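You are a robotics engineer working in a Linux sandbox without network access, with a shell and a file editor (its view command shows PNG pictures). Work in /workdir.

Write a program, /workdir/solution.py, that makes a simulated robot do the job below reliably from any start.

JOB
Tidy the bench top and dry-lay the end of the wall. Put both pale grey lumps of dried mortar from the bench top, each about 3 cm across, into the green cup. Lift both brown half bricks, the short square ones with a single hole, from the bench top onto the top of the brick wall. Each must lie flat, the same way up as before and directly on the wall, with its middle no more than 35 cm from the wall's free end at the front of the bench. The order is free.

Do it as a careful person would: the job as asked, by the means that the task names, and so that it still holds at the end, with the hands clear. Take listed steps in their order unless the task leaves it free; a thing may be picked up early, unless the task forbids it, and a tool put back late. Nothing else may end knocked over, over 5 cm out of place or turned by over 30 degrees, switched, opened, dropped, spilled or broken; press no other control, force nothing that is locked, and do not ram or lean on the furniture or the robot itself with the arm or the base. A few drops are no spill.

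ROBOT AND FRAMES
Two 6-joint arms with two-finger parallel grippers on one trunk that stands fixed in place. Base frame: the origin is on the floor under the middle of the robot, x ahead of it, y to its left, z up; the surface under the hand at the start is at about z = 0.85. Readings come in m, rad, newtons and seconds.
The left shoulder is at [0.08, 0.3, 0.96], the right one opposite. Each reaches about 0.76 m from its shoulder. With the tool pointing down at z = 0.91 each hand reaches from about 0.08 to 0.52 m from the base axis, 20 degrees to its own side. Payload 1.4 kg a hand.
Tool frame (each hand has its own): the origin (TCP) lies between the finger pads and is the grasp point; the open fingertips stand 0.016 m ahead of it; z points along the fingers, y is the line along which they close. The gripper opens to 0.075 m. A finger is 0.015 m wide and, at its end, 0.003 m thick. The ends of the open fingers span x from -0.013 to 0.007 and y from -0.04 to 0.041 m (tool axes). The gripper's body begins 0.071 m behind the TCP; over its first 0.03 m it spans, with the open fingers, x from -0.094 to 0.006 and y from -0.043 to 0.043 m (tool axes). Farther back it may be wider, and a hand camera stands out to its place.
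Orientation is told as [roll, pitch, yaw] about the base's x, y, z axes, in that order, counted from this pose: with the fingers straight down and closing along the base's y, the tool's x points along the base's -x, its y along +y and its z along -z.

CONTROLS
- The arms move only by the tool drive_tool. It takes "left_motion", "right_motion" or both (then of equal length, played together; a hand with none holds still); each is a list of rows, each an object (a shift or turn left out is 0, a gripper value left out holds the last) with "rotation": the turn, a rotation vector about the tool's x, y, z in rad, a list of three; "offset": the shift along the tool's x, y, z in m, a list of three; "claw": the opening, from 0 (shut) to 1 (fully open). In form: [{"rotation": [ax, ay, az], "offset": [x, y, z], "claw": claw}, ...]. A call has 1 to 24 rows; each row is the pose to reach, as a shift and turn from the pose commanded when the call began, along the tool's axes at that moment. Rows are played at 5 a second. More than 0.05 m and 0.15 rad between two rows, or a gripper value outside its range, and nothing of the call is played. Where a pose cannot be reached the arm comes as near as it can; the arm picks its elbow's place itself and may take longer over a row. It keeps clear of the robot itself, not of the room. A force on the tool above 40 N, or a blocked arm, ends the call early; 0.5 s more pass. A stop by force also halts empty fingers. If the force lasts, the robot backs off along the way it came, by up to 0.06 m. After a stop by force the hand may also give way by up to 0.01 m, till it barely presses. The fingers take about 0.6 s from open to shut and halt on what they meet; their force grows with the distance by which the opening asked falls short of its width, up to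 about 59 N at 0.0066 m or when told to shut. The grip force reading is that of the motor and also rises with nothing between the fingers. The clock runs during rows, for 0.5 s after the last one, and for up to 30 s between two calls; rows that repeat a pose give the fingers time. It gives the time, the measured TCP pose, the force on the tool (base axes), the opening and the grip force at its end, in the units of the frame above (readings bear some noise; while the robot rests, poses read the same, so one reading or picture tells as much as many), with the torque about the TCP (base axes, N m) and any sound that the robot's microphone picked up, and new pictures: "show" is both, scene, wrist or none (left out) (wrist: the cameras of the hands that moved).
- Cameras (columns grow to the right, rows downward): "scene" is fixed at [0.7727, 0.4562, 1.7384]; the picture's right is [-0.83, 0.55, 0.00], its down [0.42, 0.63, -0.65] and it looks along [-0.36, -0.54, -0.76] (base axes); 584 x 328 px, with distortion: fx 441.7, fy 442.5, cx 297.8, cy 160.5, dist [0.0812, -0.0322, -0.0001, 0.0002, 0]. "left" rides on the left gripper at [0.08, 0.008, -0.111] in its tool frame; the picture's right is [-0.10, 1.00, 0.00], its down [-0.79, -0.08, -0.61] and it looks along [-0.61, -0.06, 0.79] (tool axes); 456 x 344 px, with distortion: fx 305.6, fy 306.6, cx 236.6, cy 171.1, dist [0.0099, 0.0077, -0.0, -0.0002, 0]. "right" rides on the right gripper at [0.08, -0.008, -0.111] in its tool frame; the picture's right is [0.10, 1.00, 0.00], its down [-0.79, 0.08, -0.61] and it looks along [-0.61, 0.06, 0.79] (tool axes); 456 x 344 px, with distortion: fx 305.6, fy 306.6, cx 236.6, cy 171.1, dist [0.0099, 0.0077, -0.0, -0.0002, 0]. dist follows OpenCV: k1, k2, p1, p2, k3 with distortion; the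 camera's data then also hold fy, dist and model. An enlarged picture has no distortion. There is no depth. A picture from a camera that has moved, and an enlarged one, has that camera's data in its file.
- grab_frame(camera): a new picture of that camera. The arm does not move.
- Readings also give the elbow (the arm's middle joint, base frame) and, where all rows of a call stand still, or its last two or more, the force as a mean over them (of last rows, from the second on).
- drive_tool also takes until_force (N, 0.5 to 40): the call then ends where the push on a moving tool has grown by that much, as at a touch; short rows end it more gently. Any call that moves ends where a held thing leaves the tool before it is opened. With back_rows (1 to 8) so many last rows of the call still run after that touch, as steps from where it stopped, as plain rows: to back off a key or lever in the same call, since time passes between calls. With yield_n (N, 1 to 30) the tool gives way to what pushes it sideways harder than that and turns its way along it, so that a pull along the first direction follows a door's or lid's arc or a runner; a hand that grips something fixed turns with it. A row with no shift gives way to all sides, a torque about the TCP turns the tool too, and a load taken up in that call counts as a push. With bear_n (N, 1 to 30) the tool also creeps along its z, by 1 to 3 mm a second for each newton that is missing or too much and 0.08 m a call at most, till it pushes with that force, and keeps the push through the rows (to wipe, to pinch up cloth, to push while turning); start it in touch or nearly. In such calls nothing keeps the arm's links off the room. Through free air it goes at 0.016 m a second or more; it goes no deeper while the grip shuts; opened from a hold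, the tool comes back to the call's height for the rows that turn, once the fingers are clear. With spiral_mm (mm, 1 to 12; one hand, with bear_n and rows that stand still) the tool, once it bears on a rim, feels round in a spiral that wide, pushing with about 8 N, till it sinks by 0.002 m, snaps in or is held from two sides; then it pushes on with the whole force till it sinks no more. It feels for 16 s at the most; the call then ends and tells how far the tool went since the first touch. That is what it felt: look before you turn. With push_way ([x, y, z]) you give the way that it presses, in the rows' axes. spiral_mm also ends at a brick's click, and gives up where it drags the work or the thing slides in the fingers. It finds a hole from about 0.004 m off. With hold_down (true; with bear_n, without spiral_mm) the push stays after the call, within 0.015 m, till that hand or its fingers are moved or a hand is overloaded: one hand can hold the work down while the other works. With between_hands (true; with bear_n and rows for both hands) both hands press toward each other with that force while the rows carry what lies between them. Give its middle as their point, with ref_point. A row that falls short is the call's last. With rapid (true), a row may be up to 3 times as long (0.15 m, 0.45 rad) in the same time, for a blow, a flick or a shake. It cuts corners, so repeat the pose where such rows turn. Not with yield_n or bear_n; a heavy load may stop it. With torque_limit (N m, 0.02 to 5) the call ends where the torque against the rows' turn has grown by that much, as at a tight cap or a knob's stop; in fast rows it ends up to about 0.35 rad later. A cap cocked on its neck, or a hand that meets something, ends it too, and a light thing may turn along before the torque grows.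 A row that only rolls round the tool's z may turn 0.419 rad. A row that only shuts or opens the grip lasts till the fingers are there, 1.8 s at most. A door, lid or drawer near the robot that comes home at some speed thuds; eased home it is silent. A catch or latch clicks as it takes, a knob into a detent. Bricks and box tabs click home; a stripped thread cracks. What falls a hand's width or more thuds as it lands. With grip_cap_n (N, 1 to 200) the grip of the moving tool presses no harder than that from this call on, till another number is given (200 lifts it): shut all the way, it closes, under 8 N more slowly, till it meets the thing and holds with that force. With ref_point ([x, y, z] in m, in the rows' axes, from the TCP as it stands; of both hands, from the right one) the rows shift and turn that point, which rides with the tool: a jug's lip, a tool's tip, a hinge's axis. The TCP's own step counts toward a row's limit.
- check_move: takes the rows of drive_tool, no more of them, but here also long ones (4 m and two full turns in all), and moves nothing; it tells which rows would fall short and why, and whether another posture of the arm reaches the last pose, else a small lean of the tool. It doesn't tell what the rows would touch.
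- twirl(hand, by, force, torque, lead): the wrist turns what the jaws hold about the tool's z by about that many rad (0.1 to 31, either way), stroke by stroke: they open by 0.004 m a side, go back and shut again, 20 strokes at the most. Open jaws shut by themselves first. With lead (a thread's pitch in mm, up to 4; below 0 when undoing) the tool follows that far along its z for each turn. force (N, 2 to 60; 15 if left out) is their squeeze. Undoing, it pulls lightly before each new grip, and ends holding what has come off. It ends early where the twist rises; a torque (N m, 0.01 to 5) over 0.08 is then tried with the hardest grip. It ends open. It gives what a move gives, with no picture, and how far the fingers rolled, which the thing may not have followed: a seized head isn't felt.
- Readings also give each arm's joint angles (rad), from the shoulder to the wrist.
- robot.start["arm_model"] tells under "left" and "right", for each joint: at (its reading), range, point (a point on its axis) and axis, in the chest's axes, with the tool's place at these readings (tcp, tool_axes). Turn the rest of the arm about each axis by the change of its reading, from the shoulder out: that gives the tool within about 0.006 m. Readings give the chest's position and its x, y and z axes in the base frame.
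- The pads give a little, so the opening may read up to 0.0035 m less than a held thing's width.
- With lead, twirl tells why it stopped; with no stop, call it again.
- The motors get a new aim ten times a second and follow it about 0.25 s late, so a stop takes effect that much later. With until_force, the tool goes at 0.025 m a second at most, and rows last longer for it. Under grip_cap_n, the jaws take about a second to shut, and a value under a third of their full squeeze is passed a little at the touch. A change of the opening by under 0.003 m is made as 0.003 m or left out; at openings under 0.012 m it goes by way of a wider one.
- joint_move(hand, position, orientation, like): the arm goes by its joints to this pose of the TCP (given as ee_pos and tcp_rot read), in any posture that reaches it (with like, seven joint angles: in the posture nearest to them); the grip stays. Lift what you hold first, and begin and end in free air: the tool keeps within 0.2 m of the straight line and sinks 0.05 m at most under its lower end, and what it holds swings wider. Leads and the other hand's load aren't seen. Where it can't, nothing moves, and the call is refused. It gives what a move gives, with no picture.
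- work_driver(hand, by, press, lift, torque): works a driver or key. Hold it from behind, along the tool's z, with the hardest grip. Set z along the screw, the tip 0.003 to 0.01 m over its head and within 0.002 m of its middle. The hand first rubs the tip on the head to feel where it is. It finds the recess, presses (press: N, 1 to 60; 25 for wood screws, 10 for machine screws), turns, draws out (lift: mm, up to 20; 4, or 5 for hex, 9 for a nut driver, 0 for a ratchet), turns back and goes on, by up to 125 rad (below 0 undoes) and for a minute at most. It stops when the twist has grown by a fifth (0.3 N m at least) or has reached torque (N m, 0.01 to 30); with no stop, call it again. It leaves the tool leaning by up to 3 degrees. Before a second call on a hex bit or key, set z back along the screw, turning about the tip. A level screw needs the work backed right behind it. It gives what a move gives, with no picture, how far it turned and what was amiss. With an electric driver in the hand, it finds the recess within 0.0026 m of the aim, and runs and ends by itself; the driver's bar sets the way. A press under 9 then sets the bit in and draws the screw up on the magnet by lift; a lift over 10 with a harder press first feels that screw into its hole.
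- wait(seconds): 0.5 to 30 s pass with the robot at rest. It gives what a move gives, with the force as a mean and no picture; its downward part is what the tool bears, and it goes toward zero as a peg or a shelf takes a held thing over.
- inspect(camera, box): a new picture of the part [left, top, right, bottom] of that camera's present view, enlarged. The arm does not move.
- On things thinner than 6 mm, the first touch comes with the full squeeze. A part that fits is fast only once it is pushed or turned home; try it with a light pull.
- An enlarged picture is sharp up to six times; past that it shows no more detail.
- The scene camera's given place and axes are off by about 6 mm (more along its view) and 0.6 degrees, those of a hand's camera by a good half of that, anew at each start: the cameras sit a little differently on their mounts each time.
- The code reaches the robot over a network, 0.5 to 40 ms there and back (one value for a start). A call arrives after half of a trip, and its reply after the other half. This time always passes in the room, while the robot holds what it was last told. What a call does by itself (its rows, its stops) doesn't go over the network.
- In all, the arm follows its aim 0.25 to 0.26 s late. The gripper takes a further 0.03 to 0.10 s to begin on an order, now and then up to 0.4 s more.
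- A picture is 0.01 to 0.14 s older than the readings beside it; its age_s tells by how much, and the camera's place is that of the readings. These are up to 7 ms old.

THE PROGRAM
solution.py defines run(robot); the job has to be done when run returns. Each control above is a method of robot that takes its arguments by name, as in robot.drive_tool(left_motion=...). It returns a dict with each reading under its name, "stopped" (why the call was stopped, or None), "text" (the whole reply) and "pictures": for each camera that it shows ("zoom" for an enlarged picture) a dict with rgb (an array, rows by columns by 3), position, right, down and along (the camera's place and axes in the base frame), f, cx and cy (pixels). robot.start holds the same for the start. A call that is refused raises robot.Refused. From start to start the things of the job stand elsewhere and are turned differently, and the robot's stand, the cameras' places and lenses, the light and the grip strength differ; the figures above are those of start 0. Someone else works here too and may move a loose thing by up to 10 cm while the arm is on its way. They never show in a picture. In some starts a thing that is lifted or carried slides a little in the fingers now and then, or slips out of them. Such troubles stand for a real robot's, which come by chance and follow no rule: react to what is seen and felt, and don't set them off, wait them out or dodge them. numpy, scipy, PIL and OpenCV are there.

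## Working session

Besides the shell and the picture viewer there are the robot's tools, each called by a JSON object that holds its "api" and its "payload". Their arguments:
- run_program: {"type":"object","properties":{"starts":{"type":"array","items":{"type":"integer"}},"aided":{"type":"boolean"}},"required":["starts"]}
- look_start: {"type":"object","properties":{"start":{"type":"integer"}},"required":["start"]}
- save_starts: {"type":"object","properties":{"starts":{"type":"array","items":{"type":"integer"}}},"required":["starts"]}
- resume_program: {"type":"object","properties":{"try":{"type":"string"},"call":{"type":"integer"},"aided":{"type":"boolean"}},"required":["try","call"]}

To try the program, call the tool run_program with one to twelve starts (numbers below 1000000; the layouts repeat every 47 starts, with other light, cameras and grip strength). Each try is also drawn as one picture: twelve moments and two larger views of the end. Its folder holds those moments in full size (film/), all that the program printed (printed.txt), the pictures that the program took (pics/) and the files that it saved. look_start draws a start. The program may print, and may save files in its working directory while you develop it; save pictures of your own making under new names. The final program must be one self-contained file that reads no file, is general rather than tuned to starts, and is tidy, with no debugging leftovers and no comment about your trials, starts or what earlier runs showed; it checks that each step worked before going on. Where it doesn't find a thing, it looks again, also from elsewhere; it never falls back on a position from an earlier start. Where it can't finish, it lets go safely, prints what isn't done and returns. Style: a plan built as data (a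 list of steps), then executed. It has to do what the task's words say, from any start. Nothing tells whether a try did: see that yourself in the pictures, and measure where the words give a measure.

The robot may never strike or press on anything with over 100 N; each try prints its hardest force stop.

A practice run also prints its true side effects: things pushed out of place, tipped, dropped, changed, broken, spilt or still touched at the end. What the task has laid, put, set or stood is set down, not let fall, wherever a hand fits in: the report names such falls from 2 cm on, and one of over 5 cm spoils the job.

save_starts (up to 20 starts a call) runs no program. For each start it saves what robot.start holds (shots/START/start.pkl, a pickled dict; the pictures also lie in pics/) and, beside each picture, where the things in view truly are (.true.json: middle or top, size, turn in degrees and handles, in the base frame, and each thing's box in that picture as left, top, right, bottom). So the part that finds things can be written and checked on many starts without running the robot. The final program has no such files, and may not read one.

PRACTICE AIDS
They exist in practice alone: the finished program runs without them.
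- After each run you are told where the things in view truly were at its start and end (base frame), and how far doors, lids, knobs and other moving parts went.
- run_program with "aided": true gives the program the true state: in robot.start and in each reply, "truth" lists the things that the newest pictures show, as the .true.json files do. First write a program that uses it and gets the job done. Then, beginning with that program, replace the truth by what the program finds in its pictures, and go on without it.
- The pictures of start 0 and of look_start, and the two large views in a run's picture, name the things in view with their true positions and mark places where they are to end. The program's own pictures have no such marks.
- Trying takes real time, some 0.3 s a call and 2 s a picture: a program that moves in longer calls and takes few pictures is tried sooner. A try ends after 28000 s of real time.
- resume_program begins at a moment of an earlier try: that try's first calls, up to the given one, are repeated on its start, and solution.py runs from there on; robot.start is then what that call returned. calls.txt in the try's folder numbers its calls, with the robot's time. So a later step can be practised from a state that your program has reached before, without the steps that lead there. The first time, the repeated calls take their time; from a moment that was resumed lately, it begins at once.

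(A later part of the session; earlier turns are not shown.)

```bash
cd /workdir && cat parts/5_view.py parts/6_find.py
```

```text
# ---------------------------------------------------------------- cameras

class View:
    """A picture together with the geometry of the camera that took it."""

    def __init__(self, picture):
        self.rgb = np.asarray(picture["rgb"], np.float32)
        self.size = np.array(self.rgb.shape[1::-1])
        self.eye = np.array(picture["position"])
        self.axes = np.array([picture["right"], picture["down"], picture["along"]])
        self.focal = np.array([picture["f"], picture.get("fy", picture["f"])])
        self.centre = np.array([picture["cx"], picture["cy"]])
        self.k1, self.k2 = picture.get("dist", (0.0, 0.0))[:2]

    @cached_property
    def tones(self):
        """Logarithms of brightness, of red against blue (warmth) and of green against both."""
        red, green, blue = cv2.split(np.log(cv2.GaussianBlur(self.rgb, (0, 0), 0.8) + 6))
        return np.dstack([(red + green + blue) / 3, red - blue, green - (red + blue) / 2])

    @cached_property
    def bench_tone(self):
        """The tones of the bench top and the bricks: the warmer part of what is in view."""
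        _, tones, seen = self.from_above(BENCH_Z, cell=0.006)
        tones = tones[seen & (tones[..., LIGHT] > np.median(self.tones[..., LIGHT]) - 0.2)]
        if len(tones) < 10:
            tones = self.tones.reshape(-1, 3)
        return np.median(tones[tones[:, WARMTH] >= np.percentile(tones[:, WARMTH], 85) - 0.15], 0)

    def tones_at(self, points):
        return sample(self.tones, self.pixels(points))

    def from_above(self, z, cell=CELL):
        """The work area at one level: the cells' places, their tones and which are in view."""
        grid = np.stack(np.meshgrid(*(np.arange(*span, cell) for span in WORK_AREA.T)), axis=-1)
        pixels = self.pixels(at_level(grid, z))
        return grid, sample(self.tones, pixels), self.shows(pixels)

    def turned(self, turn, pivot):
        """The same picture, supposing that the camera had been turned about the pivot."""
        view = copy(self)
        view.eye, view.axes = pivot + turn.apply(self.eye - pivot), turn.apply(self.axes)
        return view

    def aim_error(self, seen, actual):
        """The turn about the camera that takes a point from where it is seen to where it is."""
        return Rotation.align_vectors(actual - self.eye, seen - self.eye)[0]

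    def bulge(self, xy):
        r2 = np.minimum((xy**2).sum(axis=-1, keepdims=True), 1.5)
        return 1 + self.k1 * r2 + self.k2 * r2**2

    def pixels(self, points):
        local = (points - self.eye) @ self.axes.T
        xy = local[..., :2] / np.maximum(local[..., 2:], 1e-3)
        return xy * self.bulge(xy) * self.focal + self.centre

    def rays(self, pixels):
        xy = seen = (np.asarray(pixels, float) - self.centre) / self.focal
        for _ in range(4):
            xy = seen / self.bulge(xy)
        return xy @ self.axes[:2] + self.axes[2]

    def on_level(self, pixels, z):
        rays = self.rays(pixels)
        return self.eye + rays * (z - self.eye[2]) / np.minimum(rays[..., 2:], -1e-3)

    def shows(self, pixels, border=1):
        return ((pixels >= border) & (pixels < self.size - 1 - border)).all(axis=-1)

    def pixels_per_metre(self, point):
        return self.focal[0] / max((point - self.eye) @ self.axes[2], 1e-3)


def sample(image, pixels):
    if image.ndim == 3:
        return np.stack([sample(image[..., c], pixels) for c in range(image.shape[2])], axis=-1)
    return map_coordinates(image, [pixels[..., 1], pixels[..., 0]], order=1, mode="nearest")


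def fingertip_fit(view, place, axes, opening):
    """For each possible error in a hand camera's place, how well the dark fingertips bear it out."""
    edges = [((0.006, 0.0015, 0.016), (0.6, 0, 0.8))] * 6
    for back in np.linspace(0.001, 0.016, 6):
        edges += [((0.006, 0.003 + 0.15 * back, 0.016 - back), (0, 1.4, 0)),
                  ((0.006 - back / 2, 0, 0.016), (0, -1, 0))]
    points, outward = np.array(edges).swapaxes(0, 1)
    probes = points + [0, opening / 2, 0] + np.multiply.outer([0.0008, -0.0008], outward)
    probes = np.hstack([probes, probes * [1, -1, 1]])
    pixels = view.pixels(place + (probes - MOUNT_ERRORS[:, None, None]) @ axes.T)
    outside, inside = np.exp(sample(view.tones[..., LIGHT], pixels)).swapaxes(0, 1)
    return np.clip(np.tanh((outside - inside) / 60).mean(axis=1) - 0.33, 0, None)


def scene_mosaic(robot):
    """The scene camera's view of the work area, put together from enlarged pictures."""
    scene = View(robot.start["pictures"]["scene"])
    grid = np.stack(np.meshgrid(*np.linspace(*WORK_AREA, 25).T), axis=-1).reshape(-1, 2)
    needed = scene.pixels(at_level(grid, BENCH_Z + 0.04))
    needed = needed[scene.shows(needed)]
    middle = np.r_[WORK_AREA.mean(axis=0), BENCH_Z]
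    zoom = np.clip(720 / scene.pixels_per_metre(middle), 1.9, 4)
    tile = scene.size / zoom
    low = np.clip(needed.min(axis=0) - 8, 0, scene.size - tile)
    high = np.clip(needed.max(axis=0) + 8, low + tile, scene.size)
    counts = np.ceil((high - low - tile) / (tile - 4) - 1e-6).astype(int) + 1
    canvas = np.zeros((*np.ceil((high - low) * zoom).astype(int)[::-1], 3), np.float32)
    focal, centre = scene.focal[0] * zoom, (scene.centre - low) * zoom
    for corner in product(*(np.linspace(*span) for span in zip(low, high - tile, counts))):
        if ((needed >= corner) & (needed <= corner + tile)).all(axis=1).any():
            box = np.r_[corner, corner + tile].round().astype(int).tolist()
            part = View(robot.inspect(camera="scene", box=box)["pictures"]["zoom"])
            plain = scene.rgb[box[1]:box[3], box[0]:box[2]]
            shrunk = cv2.resize(part.rgb, plain.shape[1::-1], interpolation=cv2.INTER_AREA)
            exposure = np.median((plain + 1) / (shrunk + 1), axis=(0, 1))
            scale = focal / part.focal
            warp = np.c_[np.diag(scale), centre - scale * part.centre]
            cv2.warpAffine(part.rgb * exposure, warp, canvas.shape[1::-1], canvas,
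                           borderMode=cv2.BORDER_TRANSPARENT)
    right, down, along = scene.axes
    return View({"rgb": canvas, "position": scene.eye, "right": right, "down": down,
                 "along": along, "f": focal, "cx": centre[0], "cy": centre[1]})


# ---------------------------------------------------------------- finding things

def peaks(grid, response, floor, spacing, most=40):
    """The places of a map's local maxima, the strongest first."""
    found = (response > floor) & (response == maximum_filter(response, int(spacing / CELL)))
    return grid[found][np.argsort(-response[found])][:most]


def shifted(image, offset):
    """The map's values at that offset (m) from each cell."""
    warp = np.c_[np.eye(2), -np.asarray(offset) / CELL]
    return cv2.warpAffine(np.float32(image), warp, image.shape[::-1],
                          borderMode=cv2.BORDER_REPLICATE)


def find_pits(view, z):
    """Dark spots the size of a brick's hole, with a lighter face all round them."""
    grid, tones, seen = view.from_above(z)
    light = np.where(seen, tones[..., LIGHT], 0).astype(np.float32)
    face = cv2.GaussianBlur(light, (0, 0), 1.0)
    ring = np.sort([shifted(face, 0.027 * way) for way in AROUND[::3]], axis=0)
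    depth = ring[2] - cv2.GaussianBlur(light, (0, 0), 0.007 / CELL)
    return at_level(peaks(grid, depth * seen, 0.3, 0.06), z)


def brown_share(view, pit):
    """How much of the face round the pit is as warm in colour as a brick."""
    face = view.tones_at(pit + at_level(0.032 * AROUND, 0))
    return np.mean(face[:, WARMTH] > view.bench_tone[WARMTH] - 0.1)


def measure_hole(view, pit):
    """A round hole's middle at the pit's level, and its apparent size against the true one."""
    middle, radii = pit[:2], np.arange(0.008, 0.029, 0.0004)
    for _ in range(2):
        spokes = at_level(middle + AROUND[:, None] * radii[:, None], pit[2])
        rise = np.gradient(np.exp(view.tones_at(spokes)[..., LIGHT]), axis=1)
        weight = np.clip(rise - 0.6 * rise.max(axis=1, keepdims=True), 1e-9, None)
        edge = middle + AROUND * (weight @ radii / weight.sum(axis=1))[:, None]
        keep = np.ones(len(edge), bool)
        for slack in (0.15, 0.1, 0.06):
            centre, sizes, angle = cv2.fitEllipse(np.float32(1000 * (edge[keep] - pit[:2])))
            if not 10 < min(sizes) <= max(sizes) < 100:
                return None
            middle = pit[:2] + np.array(centre) / 1000
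            radius = unit(np.radians([angle, angle + 90])) * np.array(sizes)[:, None] / 2000
            keep = abs(length((edge - middle) @ np.linalg.inv(radius)) - 1) < slack
            if keep.mean() < 0.75:
                return None
    across = unit(bearing(middle - view.eye[:2]) + np.pi / 2)
    scale = 2 * length(radius @ across) / HOLE_WIDTH
    is_round = 0.78 < scale < 1.25 and max(sizes) < 1.4 * min(sizes)
    return (np.r_[middle, pit[2]], scale) if is_round else None


def brick_outline(view, hole):
    """The yaw at which a half brick's edges fit best round the hole, and how clear they are."""
    angles = np.radians(np.arange(360))
    out, along = (at_level(unit(angles + turn), 0)[:, None] for turn in (0, np.pi / 2))
    halves = BRICK_HALF + np.linspace(-0.003, 0.003, 4)
    edges = hole + np.multiply.outer(halves, out) + along * np.linspace(-0.04, 0.04, 24)[:, None]

    def contrast(points):
        step = view.tones_at(points - 0.002 * out) - view.tones_at(points + 0.002 * out)
        step = np.clip(step, -0.3, 0.3) * view.shows(view.pixels(points), 4)[..., None]
        return length(step.mean(axis=-2))

    facing = out[:, 0] @ (view.eye - hole) > BRICK_HALF
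    score = (contrast(edges) + 0.5 * facing * contrast(edges - [0, 0, BRICK_HEIGHT])).max(axis=0)
    score = gaussian_filter1d(score.reshape(4, 90).sum(axis=0), 2, mode="wrap")
    return angles[score.argmax()], score.max() - np.median(score)


def find_bricks(view, z, by_size=False):
    """The half bricks whose tops are near the level: brown, square, with a lone round hole.

    With by_size, a hole's apparent size tells its distance, which suits a near camera.
    A grazing view shows too little of the bench for colours to be judged.
    """
    holes = list(filter(None, (measure_hole(view, pit) for pit in find_pits(view, z))))
    bricks, is_grazing = [], view.eye[2] < z + 0.075
    for hole, scale in holes:
        is_lone = sum(length(other - hole) < 0.072 for other, _ in holes) == 1
        fits = by_size or abs(scale - 1) < 0.045
        is_brown = is_grazing or brown_share(view, hole) > 0.6
        if is_lone and fits and is_brown and in_work_area(hole, 0.055):
            hole = view.eye + (hole - view.eye) / (scale if by_size else 1)
            yaw, clarity = brick_outline(view, hole)
            if clarity > 0.15:
                bricks.append(half_brick(hole, yaw))
    return bricks


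def find_blocks(view):
    """The grey blocks, which are only in the way: a piece for each pair of holes."""
    pits = [pit for pit in find_pits(view, BRICK_TOP) if brown_share(view, pit) < 0.25
            and np.median(view.tones_at(pit + at_level(0.03 * AROUND, 0))[:, LIGHT])
            > view.bench_tone[LIGHT] - 0.9]
    blocks = []
    for a, b in combinations(pits, 2):
        if 0.044 < length(a - b) < 0.068:
            crust = 0.0 if measure_hole(view, a) or measure_hole(view, b) else 0.009
            blocks.append(Thing((a + b) / 2 + [0, 0, 2 * crust], bearing(b - a),
                                (0.07 + crust, BRICK_HALF + crust)))
    return blocks


def lit_brick(view):
    """A picture that is brightest where a brick faces up."""
    warmth = np.minimum(view.tones[..., WARMTH], view.bench_tone[WARMTH] + 0.1)
    return view.tones[..., LIGHT] + 1.5 * warmth


def find_wall(view):
    """The wall, from its top: a lit, warm band, a brick wide, that stops short at the front."""
    grid, _, seen = view.from_above(WALL_TOP)
    image, borders = sample(lit_brick(view), view.pixels(at_level(grid, WALL_TOP))), []
    for side, (along, cells) in product((-1, 1), ((0.14, 140), (0.025, 20))):
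        step = shifted(image, (0, -0.007 * side)) - shifted(image, (0, 0.007 * side))
        step = cv2.blur(np.clip(step, -0.3, 0.3) * seen, (cells, 1))
        borders.append(shifted(step, (along, side * BRICK_HALF)))
    margins = np.minimum(*(shifted(cv2.blur(image, (1, 8)), (0, y)) for y in (-0.031, 0.031)))
    beyond = np.max([shifted(margins, (-gap, 0)) for gap in (0.005, 0.015, 0.025, 0.035)], axis=0)
    step = shifted(margins, (0.005, 0)) - beyond
    borders.append(np.minimum(step, 0.3) * shifted(seen, (-0.025, 0)))
    warmth = cv2.blur(view.tones_at(at_level(grid, WALL_TOP))[..., WARMTH], (140, 36))
    is_warm = shifted(warmth, (0.14, 0)) > view.bench_tone[WARMTH] - 0.15
    score = (np.min(borders, axis=0) + 0.1 * np.mean(borders, axis=0)) * is_warm
    for end in at_level(peaks(grid, score, 0.18, 0.03, most=1), WALL_TOP):
        return fit_wall(view, Wall(end, 0.0), [0.015, 0.015, 0.0001, 0.1, 0.0001])
    return None


def fit_wall(view, wall, leeway):
    """The wall fitted to its edges, within a leeway in x, y, z, heading and slope."""
    image = lit_brick(view)
    border = [(x, side * BRICK_HALF, 0, 0, -side, 0)
              for side in (-1, 1) for x in np.linspace(0, 0.28, 28)]
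    border += [(0, y, 0, 1, 0, 0) for y in np.linspace(-0.04, 0.04, 20)]
    if wall.locate(view.eye)[0] < -0.05:
        # The end face is in view, and its upright rear edge tells the end from a joint.
        border += [(0, -BRICK_HALF, -z, 0, 1, 0) for z in np.linspace(0.003, 0.08, 32)]
    outline, inward = np.hsplit(np.array(border), 2)
    insets = np.outer([1, -1], [0.0015, 0.004, 0.012, 0.022])
    probes = (outline + np.multiply.outer(insets, inward)).reshape(-1, 3)

    def misfit(guesses):
        turns = Rotation.from_euler("ZY", guesses[3:].T).as_matrix()
        points = guesses[:3].T[:, None] + probes @ turns.swapaxes(1, 2)
        inner, outer = np.hsplit(sample(image, view.pixels(points)), 2)
        return -np.tanh(3 * (inner - outer)).mean(axis=1)

    bounds = np.r_[wall.end, wall.heading, 0][:, None] + np.outer(leeway, [-1, 1])
    fit = differential_evolution(misfit, bounds, strategy="randtobest1bin", popsize=40, maxiter=60,
                                 tol=0.002, seed=0, polish=False, vectorized=True, updating="deferred")
    note("wall fit", fit.x, fit.fun, fit.nit)  # DEV
    end = view.on_level(view.pixels(fit.x[:3]), WALL_TOP)
    return Wall(end, fit.x[3]) if fit.fun < -0.4 else None


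def find_cups(view, by_size=False):
    """The green cup, if it is in view, from a cone fitted to its outline."""
    green = (view.tones[..., GREEN] > view.bench_tone[GREEN] + 0.17).astype(np.uint8)
    green = cv2.morphologyEx(green, cv2.MORPH_OPEN, np.ones((5, 5), np.uint8))
    blobs, _ = cv2.findContours(green, cv2.RETR_EXTERNAL, cv2.CHAIN_APPROX_NONE)
    levels = np.linspace(-CUP_HEIGHT, 0, 30)
    radii = np.linspace(CUP_FOOT_RADIUS, CUP_RIM_RADIUS, 30)
    upright = np.array([BENCH_Z + CUP_HEIGHT, 0, 0])
    trust = np.array([0.4, 0.04, 0.04]) * (1 if by_size else 100)

    def gaps(guess, rays):
        tilt = Rotation.from_rotvec([*guess[3:], 0]).as_matrix()
        eye, ways = (view.eye - guess[:3]) @ tilt, rays @ tilt
        hits = eye[:2] + (ways[:, :2] / ways[:, 2:])[:, None] * (levels - eye[2])[:, None]
        return np.r_[(length(hits) - radii).min(axis=1), trust * (guess[2:] - upright)]

    for blob in sorted(blobs, key=cv2.contourArea, reverse=True)[:3]:
        first = view.on_level(blob[:, 0].mean(axis=0), BENCH_Z + CUP_HEIGHT / 2)
        area = cv2.contourArea(blob) / view.pixels_per_metre(first)**2
        hull = cv2.convexHull(blob)
        edge = np.array([pixel for pixel in blob[::2, 0].astype(float)
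                         if cv2.pointPolygonTest(hull, pixel, True) < 2 and view.shows(pixel, 3)])
        if 0.003 < area < 0.03 and in_work_area(first) and len(edge) > 20:
            fit = least_squares(gaps, np.r_[first[:2], upright], args=[view.rays(edge)],
                                loss="soft_l1", f_scale=0.001, x_scale=[1, 1, 1, 10, 10])
            DEBUG.append((fit.x, np.median(abs(fit.fun)), np.median(fit.fun), area))  # DEV
            if np.median(abs(fit.fun)) < 0.004 and abs(fit.x[2] - upright[0]) < 0.035:
                return [Thing(fit.x[:3], radius=CUP_RIM_RADIUS)]
    return []


def best_loop(gain):
    """For each spoke the index of its radius on the closed, smooth loop with the most gain."""
    spokes, count = gain.shape
    jump = -0.004 * np.subtract.outer(np.arange(count), np.arange(count))**2
    total, came_from = np.zeros(count), []
    for row in np.tile(gain, (3, 1)):
        came_from.append((total + jump).argmax(axis=1))
        total = (total + jump).max(axis=1) + row
    path = [total.argmax()]
    for sources in came_from[:0:-1]:
        path.append(sources[path[-1]])
    return np.array(path[::-1][spokes:2 * spokes])


def long_axis(moments, sight):
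    """The yaw of a flattish lump's long axis, from the moments of its outline as seen aslant."""
    steep, flat = -sight[2], 0.22 * (1 - sight[2]**2)
    along = (moments["mu02"] - flat * moments["mu20"]) / (steep**2 + flat)
    return bearing(sight) - np.arctan2(2 * moments["mu11"] / steep, along - moments["mu20"]) / 2


def measure_lump(view, point, shaded=False):
    """Outline the grey spot at the point; gives it as a lump, and how like one it is.

    Unlike a stain, a lump has a sharp outline and, out of the shade, a lit top and a dark foot.
    """
    sight = (point - view.eye) / length(point - view.eye)
    across = np.cross(sight, UP[:3]) / length(sight[:2])
    plane = np.array([across, np.cross(across, sight)])
    radii, shift = np.arange(0, 0.032, 0.0007), np.zeros(2)
    for _ in range(3):
        spokes = point + (shift + AROUND[:, None] * radii[:, None]) @ plane
        light, warmth, _ = np.moveaxis(view.tones_at(spokes) - view.bench_tone, -1, 0)
        lighter, warmer = (np.roll(tone, -2, 1) - np.roll(tone, 2, 1) for tone in (light, warmth))
        edge = np.minimum(abs(lighter), 0.25) + 1.5 * np.clip(warmer, -0.05, 0.2)
        ground = min(np.percentile(warmth[:, 28:36], 60), 0)
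        border = 0.4 * ground + 0.6 * np.median(warmth[:, 3:10])
        grey = np.cumsum(np.clip(border - warmth, -0.1, 0.03), axis=1)
        loop = best_loop(edge + 0.3 * grey - 9 * ((radii < 0.005) | (radii > 0.024)))
        outline = shift + AROUND * radii[loop, None]
        moments = cv2.moments(np.float32(1000 * outline))
        shift = np.array([moments["m10"], moments["m01"]]) / moments["m00"] / 1000
    depth = loop[:, None] - np.arange(len(radii))
    inside, ring = (depth > 1) & (radii > 0.002), (depth < -5) & (depth > -12)
    top = np.percentile(light[inside], 90)
    foot = np.median(np.where(abs(depth - 1) <= 3, light, np.inf)[AROUND[:, 1] < -0.5].min(axis=1))
    size = 2 * np.sqrt(moments["m00"] / np.pi) / 1000
    signs = {"in view": 9.0 * view.shows(view.pixels(point + outline @ plane)).all(),
             "size": min((size - 0.006) / 0.011, (0.044 - size) / 0.014),
             "sharp": np.percentile(edge[depth == 0], 25) / 0.3,
             "greyer than its ground": (np.median(warmth[ring]) - np.median(warmth[inside])) / 0.13}
    if not shaded:
        signs |= {"bright": (top + 0.5) / 0.6,
                  "paler than its ground": (top - np.percentile(light[ring], 75)) / 0.28,
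                  "relief": (top - foot) / 0.6,
                  "dark foot": (np.median(light[ring]) - foot + 0.2) / 0.35,
                  "not on a wooden handle": (0.33 - np.percentile(warmth[ring], 92)) / 0.2}
    DEBUG.append((point, signs, point + outline @ plane))  # DEV
    middle = view.on_level(view.pixels(point + shift @ plane), point[2] - LUMP_RISE + size / 3)
    lump = Thing(at_level(middle[:2], point[2]), long_axis(moments, sight),
                 radius=np.ptp(outline[:, 0]) / 2, above=LUMP_RISE)
    return lump, min(signs.values())


def stand_out(image, radius):
    """By how much each cell of a map exceeds what mostly lies round it."""
    soft = cv2.GaussianBlur(image, (0, 0), 0.005 / CELL)
    return soft - np.sort([shifted(soft, radius * way) for way in AROUND[::4]], axis=0)[8]


def find_lumps(view, z=LUMP_Z, enough=0.56):
    """The lumps that lie in the light, the likeliest first."""
    grid, tones, seen = view.from_above(z)
    warmth = tones[..., WARMTH] - view.bench_tone[WARMTH]
    pale = stand_out(tones[..., LIGHT] - np.clip(warmth, -0.3, 0), 0.03)
    grey = cv2.GaussianBlur(warmth, (0, 0), 0.003 / CELL) < -0.15
    spots = at_level(peaks(grid, pale * seen * grey, 0.12, 0.04), z)
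    lumps = []
    for lump, likeness in sorted((measure_lump(view, spot) for spot in spots), key=lambda m: -m[1]):
        if likeness > enough and all(apart(lump.place, other.place) > 0.018 for other in lumps):
            lumps.append(lump)
    return lumps


def nearest(things, expected, name, within=0.08):
    close = [thing for thing in things if apart(thing.place, expected.place) < within]
    if not close:
        raise Setback(f"the hand's camera does not show the {name}")
    return min(close, key=lambda thing: apart(thing.place, expected.place))


def spot_brick(view, expected):
    """The half brick in a hand's view, though the hand's height and lean be a little off."""
    leeway = min(0.015, 0.3 * (view.eye[2] - expected.place[2]))
    for tilt in (0.0, -0.06, 0.06):
        tilted = view.turned(Rotation.from_rotvec(tilt * view.axes[0]), expected.place)
        bricks = [brick for rise in (-leeway, 0, leeway)
                  for brick in find_bricks(tilted, expected.place[2] + rise, by_size=True)
                  if length((brick.place - expected.place) * [1, 1, 2]) < 0.08]
        if bricks:
            break
    first = nearest(bricks, expected, "half brick")
    return min(find_bricks(tilted, first.place[2], by_size=True) + [first],
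               key=lambda brick: apart(brick.place, first.place) > 0.02)


def spot_lump(view, expected):
    """The lump in a hand's view, where it may well lie in the hand's shade."""
    z = expected.place[2]
    for enough in (0.56, 0.4):
        lumps = find_lumps(view, z, enough)
        if any(apart(lump.place, expected.place) < 0.03 for lump in lumps):
            return nearest(lumps, expected, "lump")
    grid, tones, seen = view.from_above(z)
    grey = stand_out(-tones[..., WARMTH], 0.022) * seen * (apart(grid, expected.place) < 0.03)
    for spot in at_level(peaks(grid, grey, 0.04, 0.04, most=1), z):
        lump, likeness = measure_lump(view, spot, shaded=True)
        lumps += [lump] if likeness > 0.56 else []
    return nearest(lumps, expected, "lump")


def spot_cup(view, expected):
    return nearest(find_cups(view, by_size=True), expected, "cup", within=0.14)
```

```bash
cd /workdir && cat parts/7_plan.py
```

```text
# ---------------------------------------------------------------- choosing poses

def choices(*ranges):
    """One array for each range, which together run through all combinations."""
    return [values.ravel() for values in np.meshgrid(*ranges)]


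def hand_points(opening):
    """Points on the outside of the fingers, their rails, the camera and the wrist (tool axes)."""
    fingers = [(x, side * (opening / 2 + 0.003 + taper * back), 0.016 - back)
               for back in np.linspace(0, 0.075, 13) for side in (-1, 1)
               for x, taper in np.linspace((0.006, 0.33), (-0.005 - 0.9 * back, 0.25), 3)]
    rails = product((-0.094, -0.044, 0.006), (-0.043, 0, 0.043), (-0.06,))
    camera = product((0.069, 0.105), (-0.026, 0.026), (-0.101, -0.137))
    wrist = at_level(0.09 * AROUND[12:37:4], 0) - LINKS[5]
    return np.array([*fingers, *rails, *camera, *wrist])


def riding(poses, points):
    """Where points that are given in tool axes lie at each pose."""
    return poses[..., None, :3] + points @ tool_axes(poses).swapaxes(-1, -2)


def clearance(poses, points, obstacles):
    placed = riding(poses, points)
    return np.min([np.ones(len(poses))] + [thing.gap(placed).min(axis=1) for thing in obstacles], 0)


def workable(side, poses, rise=HOVER):
    return reachable(side, poses) & reachable(side, poses + rise * UP, spare=0.6)


def finger_poses(point, depth, heading, lean, aside=0.0):
    """Poses with the fingers that deep past the point's level, and centred on it at that level."""
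    cos, sin = np.cos(lean), np.sin(lean)
    drop = 0.016 * cos + 0.006 * sin - depth
    rear, front = (drop - 0.006 * sin) / cos, (drop + 0.0194 * sin) / (cos + 0.9 * sin)
    local = np.c_[0.45 * front - 0.0067, 0 * lean - aside, (rear + front) / 2]
    poses = np.c_[0 * local, heading + 0 * lean, lean]
    poses[:, :3] = point - np.einsum("nij,nj->ni", tool_axes(poses), local)
    return poses


def lookout_pose(side, point, obstacles, attempt=0):
    """A pose at travelling height with the point well in view; another at each attempt."""
    back, aside, turn, lean = choices(np.linspace(0, 0.3, 31), (0, 0.03, 0.06), (0, -0.35, 0.35),
                                      np.linspace(0.1, 0.7, 13))
    heading = bearing(point - SHOULDER[side]) + turn
    places = point[:2] - back[:, None] * unit(heading) + aside[:, None] * unit(heading + np.pi / 2)
    poses = np.c_[at_level(places, TRAVEL_Z), heading, lean]
    eyes = riding(poses, CAMERA_MOUNT[None])[:, 0]
    slant = np.arctan2(apart(eyes, point), eyes[:, 2] - point[2])
    best_turn, off_centre = ((0, 0.2), (-0.35, 0.33), (0.35, 0.3), (0, 0.36))[attempt % 4]
    good = (reachable(side, poses) & (slant > lean + CAMERA_SLANT - off_centre)
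            & (clearance(poses, hand_points(FULL_OPENING), obstacles) > 0.025))
    if not good.any():
        raise Setback("the hand cannot get a view of it")
    costs = back + aside + 0.1 * lean + 0.3 * abs(turn - best_turn)
    return poses[good][costs[good].argmin()]


def carry_route(corners, points, obstacles):
    """The lowest route by way of the corners on which the riding points clear the obstacles."""
    first, last = corners[0], corners[-1]
    poses = trace(corners, 0.015)
    poses[:, 2] = first[2]
    placed = riding(poses, points)
    gone = np.r_[0, np.cumsum(pose_distance(poses[1:], poses[:-1]))]
    rise = np.r_[np.zeros(len(poses) - 1), last[2] - first[2]].clip(0)
    for thing in obstacles:
        gaps = thing.side_gap(placed)
        over = gaps < np.minimum(max(gaps[0].min() - 0.002, 0.002) + 0.3 * gone, 0.02)[:, None]
        rise = np.maximum(rise, (over * (thing.place[2] + thing.above - placed[..., 2])).max(axis=1))
    poses[:, 2] += CARRY_GAP + (rise - 1.5 * abs(gone[:, None] - gone)).max(axis=1)
    return np.vstack([first, poses, last])


def depth_in_hole(lean):
    """How deep a finger goes into a brick's hole; less so when it leans far."""
    return np.interp(lean, [0.58, 0.8, 1.2], [0.022, 0.019, 0.011])


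def brick_foot(brick):
    square = AROUND[::2] / abs(AROUND[::2]).max(axis=1, keepdims=True)
    return brick.place + at_level(BRICK_HALF * square @ frame(brick.yaw), -BRICK_HEIGHT)


def plan_brick(wall, brick, obstacles, favoured=None):
    """The cheapest route, from pinch to release, that takes the brick onto the wall."""
    turn, lean = choices(np.arange(-2, 2) * np.pi / 2, np.linspace(0.15, 1.0, 18))
    depth, hand, foot = depth_in_hole(lean), hand_points(PINCH_OPENING), brick_foot(brick)

    def trouble(poses, *added):
        room = clearance(poses, hand, [*obstacles, *added])
        twist = np.clip(abs(joints_at("right", poses)[:, 4:]) - 0.6, 0, None).sum(axis=1)
        cost = 30 * np.clip(0.014 - room, 0, None) + 0.2 * twist
        return np.where(workable("right", poses) & (room > 0), cost, np.inf)

    takes = finger_poses(brick.place, depth, brick.yaw % (np.pi / 2) + turn, lean, PINCH_ASIDE)
    level = brick.place[2] + (0 if wall.is_under(brick.place) else LAID_TOP - BRICK_TOP)
    slots = wall.free_slots(obstacles)
    gives = [finger_poses(at_level(slot.place[:2], level), depth, slot.yaw, lean, PINCH_ASIDE)
             for slot in slots]
    at_slots = [trouble(poses) + 0.2 * rank for rank, poses in enumerate(gives)]
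    if len(slots) == len(SLOTS):
        # Filling the near slot first may bar the way to the far one.
        at_slots[1] += min(trouble(gives[0], slots[1].moved([0, 0, 0.006])).min(), 2)
    costs = trouble(takes) + 0.3 * abs(lean - 0.4) + 3 * np.clip(lean - 0.75, 0, None)
    if favoured is not None:
        costs += np.minimum(length(takes[:, 3:] - favoured[3:]) + 4 * apart(takes, favoured), 0.2)
    costs = np.ravel([costs + at_slot for at_slot in at_slots])
    best = Choice(np.inf, None)
    for index in np.argsort(costs)[:40]:
        if costs[index] >= best.cost:
            break
        take, give = takes[index % len(takes)], np.vstack(gives)[index]
        points = np.vstack([hand, (foot - take[:3]) @ tool_axes(take)])
        for away, beside in product([(0, 0), *(0.06 * AROUND[12:37:6])], (0.0, 0.11)):
            corners = [take, take + [*away, 0, 0, 0], give + [0, beside, 0, 0, 0], give]
            route = carry_route(corners, points, [*obstacles, wall.with_gap()])
            climb = route[:, 2].max() - max(take[2], give[2]) - CARRY_GAP
            detour = length(np.diff(route[:, :3], axis=0)).sum() - apart(take, give)
            cost = costs[index] + 3 * climb + 0.4 * detour
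            if cost < best.cost and reachable("right", route, spare=0.5).all():
                best = Choice(cost, route)
    return best


def plan_drag(wall, brick, obstacles, favoured=None):
    """A route on which shut fingers in the brick's hole draw it nearer, clear of all else."""
    heading = bearing(brick.place - SHOULDER["right"])
    leans = np.arange(0.3 if favoured is None else favoured[4], 1.2, 0.05)
    hooks = finger_poses(brick.place, depth_in_hole(leans).clip(max=0.0165) - 0.003, heading, leans)
    best = Choice(np.inf, None)
    for hook, turn, far in product(hooks[workable("right", hooks)][:1], np.linspace(-1.2, 1.2, 17),
                                   (0.05, 0.075, 0.1)):
        shift = np.r_[-far * unit(heading + turn), 0]
        route = np.linspace(hook, hook + np.r_[shift, 0, 0], 11)
        swept = brick_foot(brick) + (route - hook)[:, None, :3]
        gaps = np.array([thing.side_gap(swept).min(axis=1) for thing in obstacles]).clip(max=0.025)
        cost = abs(apart(route[-1], SHOULDER["right"]) - EASY_REACH) - 2 * gaps[:, -1].min()
        if (cost < best.cost and (gaps > gaps[:, :1] - 0.004).all()
                and wall.has_bench_under(brick.place + shift) and workable("right", route).all()
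                and clearance(route, hand_points(0.02), obstacles).min() > 0.005):
            best = Choice(cost, route[[0, -1]])
    return best


def plan_lump(side, lump, obstacles, favoured=None):
    """The roomiest pose with the fingertips on the bench at either side of the lump."""
    turn, lean = choices(np.linspace(-1.6, 1.6, 33), np.linspace(0.0, 0.9, 19))
    heading = bearing(lump.place - SHOULDER[side]) + turn
    middle = lump.place + at_level(0.0045 * unit(heading), 0)
    poses = finger_poses(middle, LUMP_RISE, heading, lean)
    sight_line = np.linspace(0.3, 1, 5)[:, None] * CAMERA_MOUNT
    room = clearance(poses, np.vstack([hand_points(LUMP_OPENING), sight_line]), obstacles)
    costs = 30 * np.clip(0.022 - room, 0, None) + 0.7 * abs(lean - 0.3) + 0.04 * turn**2
    costs += 0.15 * np.sin(heading - lump.yaw)**2
    if favoured is not None:
        costs += np.minimum(0.5 * length(poses[:, 3:] - favoured[3:]), 0.15)
    costs[~(workable(side, poses) & (room > -0.005))] = np.inf
    return Choice(costs.min(), poses[[costs.argmin()]])


def plan_relay(side, wall, obstacles):
    """The pose that sets a lump down on the roomiest spot that both hands reach."""
    spots = np.transpose(choices(np.linspace(0.34, 0.5, 9), np.linspace(-0.1, 0.1, 11), [LUMP_Z]))
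    room = np.min([thing.side_gap(spots) for thing in obstacles], axis=0).clip(max=0.08)
    worth = room - 0.1 * length(spots[:, :2]) + [wall.has_bench_under(spot) for spot in spots]
    return plan_lump(side, Thing(spots[worth.argmax()]), obstacles)


def plan_cup(side, width, cup, obstacles, favoured=None):
    """A route from the cup's mouth down as near to its floor as the hand fits in."""
    turn, lean, ahead, height = choices(np.linspace(-0.8, 0.8, 5), np.linspace(0.25, 0.9, 14),
                                        np.linspace(-0.003, 0.018, 8), np.linspace(0.008, 0.04, 17))
    heading = bearing(cup.place - SHOULDER[side]) + turn
    spots = cup.place + np.c_[ahead[:, None] * unit(heading), height + CUP_FLOOR - CUP_HEIGHT]
    poses = finger_poses(spots + [0, 0, LUMP_RISE], LUMP_RISE, heading, lean)
    hand = hand_points(width + 0.006)
    placed = riding(poses, hand[hand[:, 0] < 0.01]) - cup.place
    bore = CUP_BORE_RADIUS + placed[..., 2].clip(max=0) * (CUP_RIM_RADIUS - CUP_FOOT_RADIUS) / CUP_HEIGHT
    room = past_corner(bore - length(placed[..., :2]), placed[..., 2]).min(axis=1)
    room = np.minimum(room, clearance(poses, hand, obstacles) - 0.005)
    costs = 100 * np.clip(0.003 - room, 0, None) + 10 * height + 0.1 * lean + 0.08 * turn**2
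    costs += 30 * np.clip(height - 0.018, 0, None)
    if favoured is not None:
        costs += np.minimum(0.5 * length(poses[:, 3:] - favoured[3:]), 0.15)
    costs[~(workable(side, poses, CUP_HEIGHT) & (room > 0))] = np.inf
    note("cup room", room[costs.argmin()], height[costs.argmin()], ahead[costs.argmin()])  # DEV
    floor = poses[costs.argmin()]
    return Choice(costs.min(), [floor + (cup.place[2] - 0.013 - floor[2]) * UP, floor])
```

```bash
cd /workdir && cat parts/8_job.py; cat dev/build.sh; cat dev/wrap.py
```

```text
# ---------------------------------------------------------------- the job

class Job:
    """What is known of the bench, and the actions that the plan is made of.

    The scene camera's aim is corrected by where the right hand finds the wall. A hand's
    view of a thing still differs a little from the map; those round it are taken to do so too.
    """

    def __init__(self, robot):
        self.robot = robot
        self.arms = {side: Arm(robot, side) for side in SHOULDER}
        self.wall, self.scene_correction, self.seen = None, Rotation.identity(), {}
        self.laid, self.unconfirmed, self.failures = [], [], []
        self.bricks_astray, self.lumps_in_cup = 0, 0

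    # Looking.

    def views(self):
        """The scene camera's view with the arms out of it, then views from the hands."""
        for arm in self.arms.values():
            arm.park()
        view = scene_mosaic(self.robot)
        yield view.turned(self.scene_correction, view.eye)
        for side, pose in LOOKOUTS:
            arm = self.arms[side]
            arm.open(FULL_OPENING)
            arm.travel(np.array(pose))
            view = arm.look()
            arm.park()
            yield view

    def survey(self, *wanted):
        """Map the bench afresh, from as many views as it takes to see the wanted things."""
        if self.wall is None:
            raise Impasse("the bench cannot be mapped without the wall")
        self.seen = {"bricks": list(self.unconfirmed), "lumps": [], "cups": [], "blocks": []}
        for view in self.views():
            if self.seen["cups"]:
                for cup in find_cups(view):
                    view = view.turned(view.aim_error(cup.place, self.seen["cups"][0].place), view.eye)
            for kind, things in self.things_in(view).items():
                self.seen[kind] += [thing for thing in things if all(
                    apart(thing.place, known.place) > 0.07 for known in self.seen[kind])]
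            del self.seen["cups"][1:]
            note("survey", {k: [t.place.round(3).tolist() for t in v] for k, v in self.seen.items()})  # DEV
            if all(self.candidates(kind, most_failures=1) for kind in wanted):
                return
        for kind in wanted:
            if not self.candidates(kind):
                raise Impasse(f"no view shows any {kind} that could be tried")

    def things_in(self, view):
        def within(things, least, most):
            return [thing for thing in things if least < self.wall.locate(thing.place)[1] < most]

        cups = find_cups(view)
        lumps = [lump for lump in find_lumps(view) if not any(
            cup.side_gap(view.on_level(view.pixels(lump.place), cup.place[2])) < -0.002 for cup in cups)]
        lumps = [lump for lump in lumps
                 if any(apart(lump.place, shoulder) < FULL_REACH for shoulder in SHOULDER.values())]
        bricks = within(find_bricks(view, BRICK_TOP), 0.06, 0.8)
        if self.bricks_astray and len(bricks + self.laid + self.unconfirmed) < 2:
            bricks += [brick for brick in within(find_bricks(view, LAID_TOP), -0.06, 0.06)
                       if all(apart(brick.place, laid.place) > 0.06 for laid in self.laid)]
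        return {"bricks": bricks, "lumps": within(lumps, 0.1, 1), "cups": within(cups, 0.1, 1),
                "blocks": within(find_blocks(view), 0.12, 1)}

    def failures_at(self, thing):
        return sum(apart(thing.place, place) < 0.008 for place in self.failures)

    def candidates(self, kind, most_failures=3):
        """The things of a kind that have been tried least often where they now lie."""
        fewest = min([most_failures, *map(self.failures_at, self.seen[kind])])
        return [thing for thing in self.seen[kind] if self.failures_at(thing) == fewest]

    def obstacles(self, mapped, found=None):
        """All that stands round a mapped thing, for a hand that has found it a little way off."""
        shift = np.clip((found or mapped).place - mapped.place, -0.025, 0.025)
        loose = [thing.moved(shift) for thing in sum(self.seen.values(), [self.wall.off_bench()])
                 if thing is not mapped]
        return loose + [thing.moved(shift * UP[:3]) for thing in self.laid + self.wall.obstacles()]

    def home_in(self, arm, mapped, spot, plan):
        """Look, plan and come nearer until the hand hovers over the start of its route."""
        attempt = self.failures_at(mapped)
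        in_doubt = arm.taken_at is None and attempt == 0
        self.failures.append(mapped.place)
        arm.travel(lookout_pose(arm.side, mapped.place, [mapped] + self.obstacles(mapped), attempt))
        thing, favoured = mapped, None
        for tolerance, short in [(0.05, 0.012)] + 5 * [(0.036, 0.0)]:
            thing = spot(arm.look(), thing)
            note("spotted", thing.place, thing.yaw, "mapped", mapped.place)  # DEV
            if in_doubt and apart(thing.place, mapped.place) > tolerance:
                raise Setback("it is no longer where it was mapped")
            cost, route = plan(thing, self.obstacles(mapped, thing), favoured)
            if cost == np.inf:
                raise Setback("there is no room or reach for the hand")
            if length((route[0] + HOVER * UP - arm.goal) * [1, 1, 0.7, 0.07, 0.07]) < 0.008:
                return thing, route
            favoured = route[0]
            arm.travel(favoured + HOVER * UP - short * forward(favoured))
            arm.settle(0.004, rounds=3)
        raise Setback("the looks at it do not agree")

    # The wall and the half bricks.

    def gauge_wall(self):
        """Find the wall, then measure its end from close by with the hand that lays the bricks."""
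        for count, view in enumerate(self.views()):
            rough = find_wall(view)
            self.wall = rough and self.measure_wall(self.arms["right"], rough)
            if self.wall is not None:
                if count == 0:
                    self.scene_correction = view.aim_error(rough.end, self.wall.end)**TRUST_IN_HAND
                    self.wall = replace(self.wall, heading=rough.heading)
                return
        raise Impasse("no view shows the wall's end")

    @staticmethod
    def measure_wall(arm, rough):
        """The wall as seen from beside its end, and then more exactly from nearly above it."""
        def seen_from(wall, along, aside, leeway):
            pose = np.r_[wall.point(along, aside, 0.07), rough.heading, 0.3]
            if not reachable(arm.side, pose):
                return None
            arm.travel(pose)
            return fit_wall(arm.look(), wall, [leeway, 0.05, 0.025, 0.12, 0.1])

        beside = seen_from(rough, -0.025, 0.06, leeway=0.06)
        above = beside and seen_from(beside, -0.04, 0.02, leeway=0.025)
        arm.park()
        return above

    def lay_brick(self, hardest=np.inf):
        self.survey("bricks")
        arm, plan = self.arms["right"], partial(plan_brick, self.wall)
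        mapped = min(self.candidates("bricks"),
                     key=lambda brick: (plan(brick, self.obstacles(brick)).cost, brick.place[0]))
        if self.wall.carries(mapped) and self.confirm_laid(arm, mapped):
            return
        if self.is_worth_dragging(mapped, plan):
            self.drag_brick(arm, mapped)
            return
        if plan(mapped, self.obstacles(mapped)).cost > hardest:
            raise Impasse("it lies awkwardly, and is left until the lumps are out of its way")
        arm.open(PINCH_OPENING)
        brick = self.carry_brick(arm, *self.home_in(arm, mapped, spot_brick, plan))
        self.unconfirmed = [other for other in self.unconfirmed if other is not mapped] + [brick]
        if not self.confirm_laid(arm, brick):
            raise Setback("the half brick is not seen lying squarely on the wall")

    def confirm_laid(self, arm, expected):
        """Look at a brick on the wall, and count it if it lies as it should."""
        arm.travel(lookout_pose(arm.side, expected.place, [expected] + self.obstacles(expected),
                                self.failures_at(expected)))
        try:
            brick = spot_brick(arm.look(), expected)
        except Setback:
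            return False
        note("confirm", self.wall.locate(brick.place), brick.place[2] - LAID_TOP, brick.yaw)  # DEV
        if self.wall.carries(brick):
            self.laid.append(half_brick(at_level(brick.place[:2], LAID_TOP), brick.yaw))
            self.failures = []
            self.unconfirmed = [other for other in self.unconfirmed if other is not expected]
        return self.wall.carries(brick)

    def is_worth_dragging(self, brick, plan):
        """Whether the brick is much easier to pinch nearer by; two failures reverse the choice."""
        obstacles = self.obstacles(brick)
        cost, drag = plan(brick, obstacles).cost, plan_drag(self.wall, brick, obstacles).route
        if drag is None or cost == np.inf:
            return drag is not None
        gain = cost - plan(brick.moved((drag[1] - drag[0])[:3]), obstacles).cost
        return gain > -AWKWARD and (cost > AWKWARD and gain > 0.1) != (self.failures_at(brick) > 1)

    def drag_brick(self, arm, mapped):
        """Spread the fingers in the brick's hole and slide it nearer, pressing lightly down."""
        arm.open(HOOK_OPENING)
        _, (hook, end) = self.home_in(arm, mapped, spot_brick, partial(plan_drag, self.wall))
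        arm.insert(hook)
        try:
            arm.bear(-3.0)
            arm.open(0.02, force=20)
            arm.play(trace([hook, end], 0.006), load=-6.0)
        finally:
            arm.withdraw(0.0)

    def carry_brick(self, arm, brick, route):
        """Pinch the brick, take it along the route and let go; gives it as it should then lie."""
        take, give = route[0], route[-1]
        arm.insert(take)
        arm.take(PINCH_WIDTHS, weight=BRICK_WEIGHT)
        self.bricks_astray += 1
        self.dbg = arm.place[2] - take[2]  # DEV
        arm.bear(BRICK_WEIGHT, NO_TRIM)
        arm.move(route[1], step=0.006)
        arm.settle(0.006, rounds=3)
        climbs = np.diff(route[1:-1, 2]) > 0.001
        for leg in np.split(route[2:-1], 1 + np.flatnonzero(climbs[:-1] & ~climbs[1:])):
            arm.move(*leg, step=0.02, trim=NO_TRIM)
            if arm.place[2] < arm.goal[2] - 0.006:
                arm.settle(0.006, rounds=2)
        if apart(arm.place, give) > 0.03 or arm.settle(0.003, rounds=4) > 0.015:
            raise Setback("something is in the half brick's way")
        arm.move(give - 0.006 * UP, step=0.005)
        arm.bear(0.0)
        note("rest", arm.place[2] - give[2], "took", self.dbg, "lean", give[4])  # DEV
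        if abs(arm.place[2] - give[2]) > 0.02:
            arm.bear(BRICK_WEIGHT)
            raise Setback("the half brick did not come to rest at the wall's height")
        arm.withdraw(PINCH_OPENING)
        self.bricks_astray -= 1
        hole = give[:3] + tool_axes(give) @ ((brick.place - take[:3]) @ tool_axes(take))
        return half_brick(at_level(hole[:2], LAID_TOP), self.wall.heading)

    # The lumps and the cup.

    def bin_lump(self):
        self.survey("lumps", "cups")
        cup = self.seen["cups"][0]
        at_cup = {side: plan_cup(side, 0.026, cup, self.obstacles(cup)).cost for side in self.arms}
        by_relay = min(at_cup.values()) + 0.6
        if by_relay == np.inf:
            raise Impasse("neither hand reaches into the cup")
        costs = {(lump, side): (plan_lump(side, lump, self.obstacles(lump)).cost
                                + min(at_cup[side], by_relay))
                 for lump in self.candidates("lumps")[:2] for side in self.arms}
        lump, side = min(costs, key=costs.get)
        self.take_lump(self.arms[side], lump)
        self.seen["lumps"].remove(lump)
        if at_cup[side] > by_relay:
            self.pass_lump_on(self.arms[side], cup)
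        else:
            self.set_into_cup(self.arms[side], cup)

    def take_lump(self, arm, mapped):
        """Feel for the bench at either side of the lump, centre the fingers on it and grip."""
        arm.open(LUMP_OPENING)
        lump, (pose,) = self.home_in(arm, mapped, spot_lump, partial(plan_lump, arm.side))
        offset, drift, trim = pose - np.r_[lump.place, 0, 0], np.zeros(5), arm.trim
        for tolerance in (0.002, 0.0025, 0.003, 0.01):
            level = lump.place[2] + arm.touch_down(pose - drift)
            drift[:2] += arm.place[:2] - pose[:2]
            lump = replace(lump, place=arm.view.on_level(arm.view.pixels(lump.place), level))
            pose = offset + np.r_[lump.place, 0, 0]
            note("close", level - LUMP_Z, lump.place, (pose[:3] - arm.place) * 1000)  # DEV
            if level > LUMP_Z + 0.02:
                raise Setback("the hand came to rest above the bench")
            if length(frame(pose[3]) @ (pose[:2] - arm.place[:2]) * [1, 0.5]) < tolerance:
                break
            arm.move(arm.pose + 0.02 * UP, pose + HOVER * UP, step=0.01, load=0.0, trim=trim)
            lump = spot_lump(arm.look(), lump)
        else:
            raise Setback("the fingers do not come down beside the lump")
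        self.dbg = 2 * lump.radius, frame(pose[3]) @ (arm.place - pose[:3])[:2], arm.place  # DEV
        width = arm.shut(LUMP_SQUEEZE)
        if width > WIDEST_LUMP:
            # A finger has caught on something, so come down once more with a narrower opening.
            arm.let_go(LUMP_OPENING)
            arm.move(arm.pose + 0.03 * UP, step=0.01, load=0.0, trim=trim)
            arm.open(max(width - 0.009, WIDEST_LUMP))
            arm.touch_down(pose - drift)
        arm.take((np.clip(1.55 * lump.radius, 0.0178, 0.022), WIDEST_LUMP), LUMP_SQUEEZE)
        self.dbg += arm.opening, arm.place  # DEV
        arm.move(pose + HOVER * UP, step=0.01, load=0.0)

    def pass_lump_on(self, arm, cup):
        """Set the lump down where the hand that reaches the cup can take it."""
        cost, (pose,) = plan_relay(arm.side, self.wall, [cup] + self.obstacles(cup))
        if cost == np.inf:
            raise Setback("there is no free spot between the hands")
        arm.travel(pose + HOVER * UP)
        arm.touch_down(pose)
        arm.let_go(LUMP_OPENING)

    def set_into_cup(self, arm, mapped):
        """Lower the lump to the cup's floor and let go, opening no wider than the cup allows."""
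        width = arm.opening
        plan = partial(plan_cup, arm.side, width)
        cup, (mouth, pose) = self.home_in(arm, mapped, spot_cup, plan)
        self.failures.pop()
        arm.move(mouth - 0.008 * UP, step=0.01)
        for _ in range(3):
            arm.settle()
            arm.move(pose, step=0.006)
            if arm.settle(0.003, rounds=2) > 0.025:
                raise Setback("the hand did not get down into the cup")
            for rise in (0.012, 0.035):
                arm.let_go(width + 0.008)
                arm.open(arm.opening - 0.0035)
                arm.move(pose + rise * UP, step=0.008)
            width = arm.shut(LUMP_SQUEEZE)
            if width < EMPTY_OPENING:
                break
        arm.move(mouth + HOVER * UP, step=0.008)
        arm.settle(0.006, rounds=3)
        arm.let_go(LUMP_OPENING)
        if apart(spot_cup(arm.look(), cup).place, pose) > CUP_FOOT_RADIUS:
            raise Setback("the cup is not where the lump was set down")
        self.lumps_in_cup += 1

    def let_go_safely(self):
        for arm in self.arms.values():
            for _ in range(3):
                try:
                    arm.put_back()
                    arm.park()
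                    break
                except (Setback, self.robot.Refused) as trouble:
                    print(f"While clearing the {arm.side} hand: {trouble}")
                    arm.take_stock()


Step = namedtuple("Step", "aim action is_done")
LAY_IF_EASY = partial(Job.lay_brick, hardest=0.5)
PLAN = [
    Step("gauge the wall's end", Job.gauge_wall, lambda job: job.wall is not None),
    Step("lay one half brick on the wall", LAY_IF_EASY, lambda job: len(job.laid) >= 1),
    Step("lay the other half brick on the wall", LAY_IF_EASY, lambda job: len(job.laid) >= 2),
    Step("put one lump into the cup", Job.bin_lump, lambda job: job.lumps_in_cup >= 1),
    Step("put the other lump into the cup", Job.bin_lump, lambda job: job.lumps_in_cup >= 2),
    Step("lay one half brick on the wall", Job.lay_brick, lambda job: len(job.laid) >= 1),
    Step("lay the other half brick on the wall", Job.lay_brick, lambda job: len(job.laid) >= 2),
]


def carry_out(job, step):
    """Try a step until it has worked, with the hands clear after each try."""
    for _ in range(TRIES):
        if step.is_done(job):
            return
        try:
            note("=====", step.aim)  # DEV
            step.action(job)
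        except (Setback, job.robot.Refused) as trouble:
            print(f"Could not yet {step.aim}: {trouble}")
            note("!!!!!", trouble)  # DEV
            if isinstance(trouble, Impasse):
                return
        finally:
            job.let_go_safely()


def run(robot):
    job = Job(robot)
    for _ in range(PASSES):
        job.failures.clear()
        for step in PLAN:
            carry_out(job, step)
    left = dict.fromkeys(step.aim for step in PLAN if not step.is_done(job))
    print("Not done: " + "; ".join(left) if left else "The job is done.")
#!/bin/bash
cd /workdir
if [ "$1" = final ]; then cat parts/*.py | grep -v '# DEV$' > solution.py; else cat parts/*.py dev/wrap.py $@ > solution.py; fi
python3 -c "import ast;ast.parse(open('/workdir/solution.py').read())" && wc -l solution.py


_run, _print, SAID = run, print, []  # DEV
def print(*a, **k):  # DEV
    if k: return _print(*a, **k)  # DEV
    s = " ".join(map(str, a)); note("SAID", s)  # DEV
    s = s.replace("Could not yet ", "").replace(" half brick on the wall", "").replace(" lump into the cup", "").replace("; the commanded pose is now the measured one", "")  # DEV
    if SAID and SAID[-1][0] == s: SAID[-1][1] += 1  # DEV
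    else: SAID.append([s, 1])  # DEV
def run(robot):  # DEV
    np.set_printoptions(suppress=True, linewidth=200)  # DEV
    try:  # DEV
        _run(robot)  # DEV
    finally:  # DEV
        open("notes.txt", "w").write("\n".join(NOTES))  # DEV
        _print("\n".join(s + (f" x{n}" if n > 1 else "") for s, n in SAID))  # DEV
```

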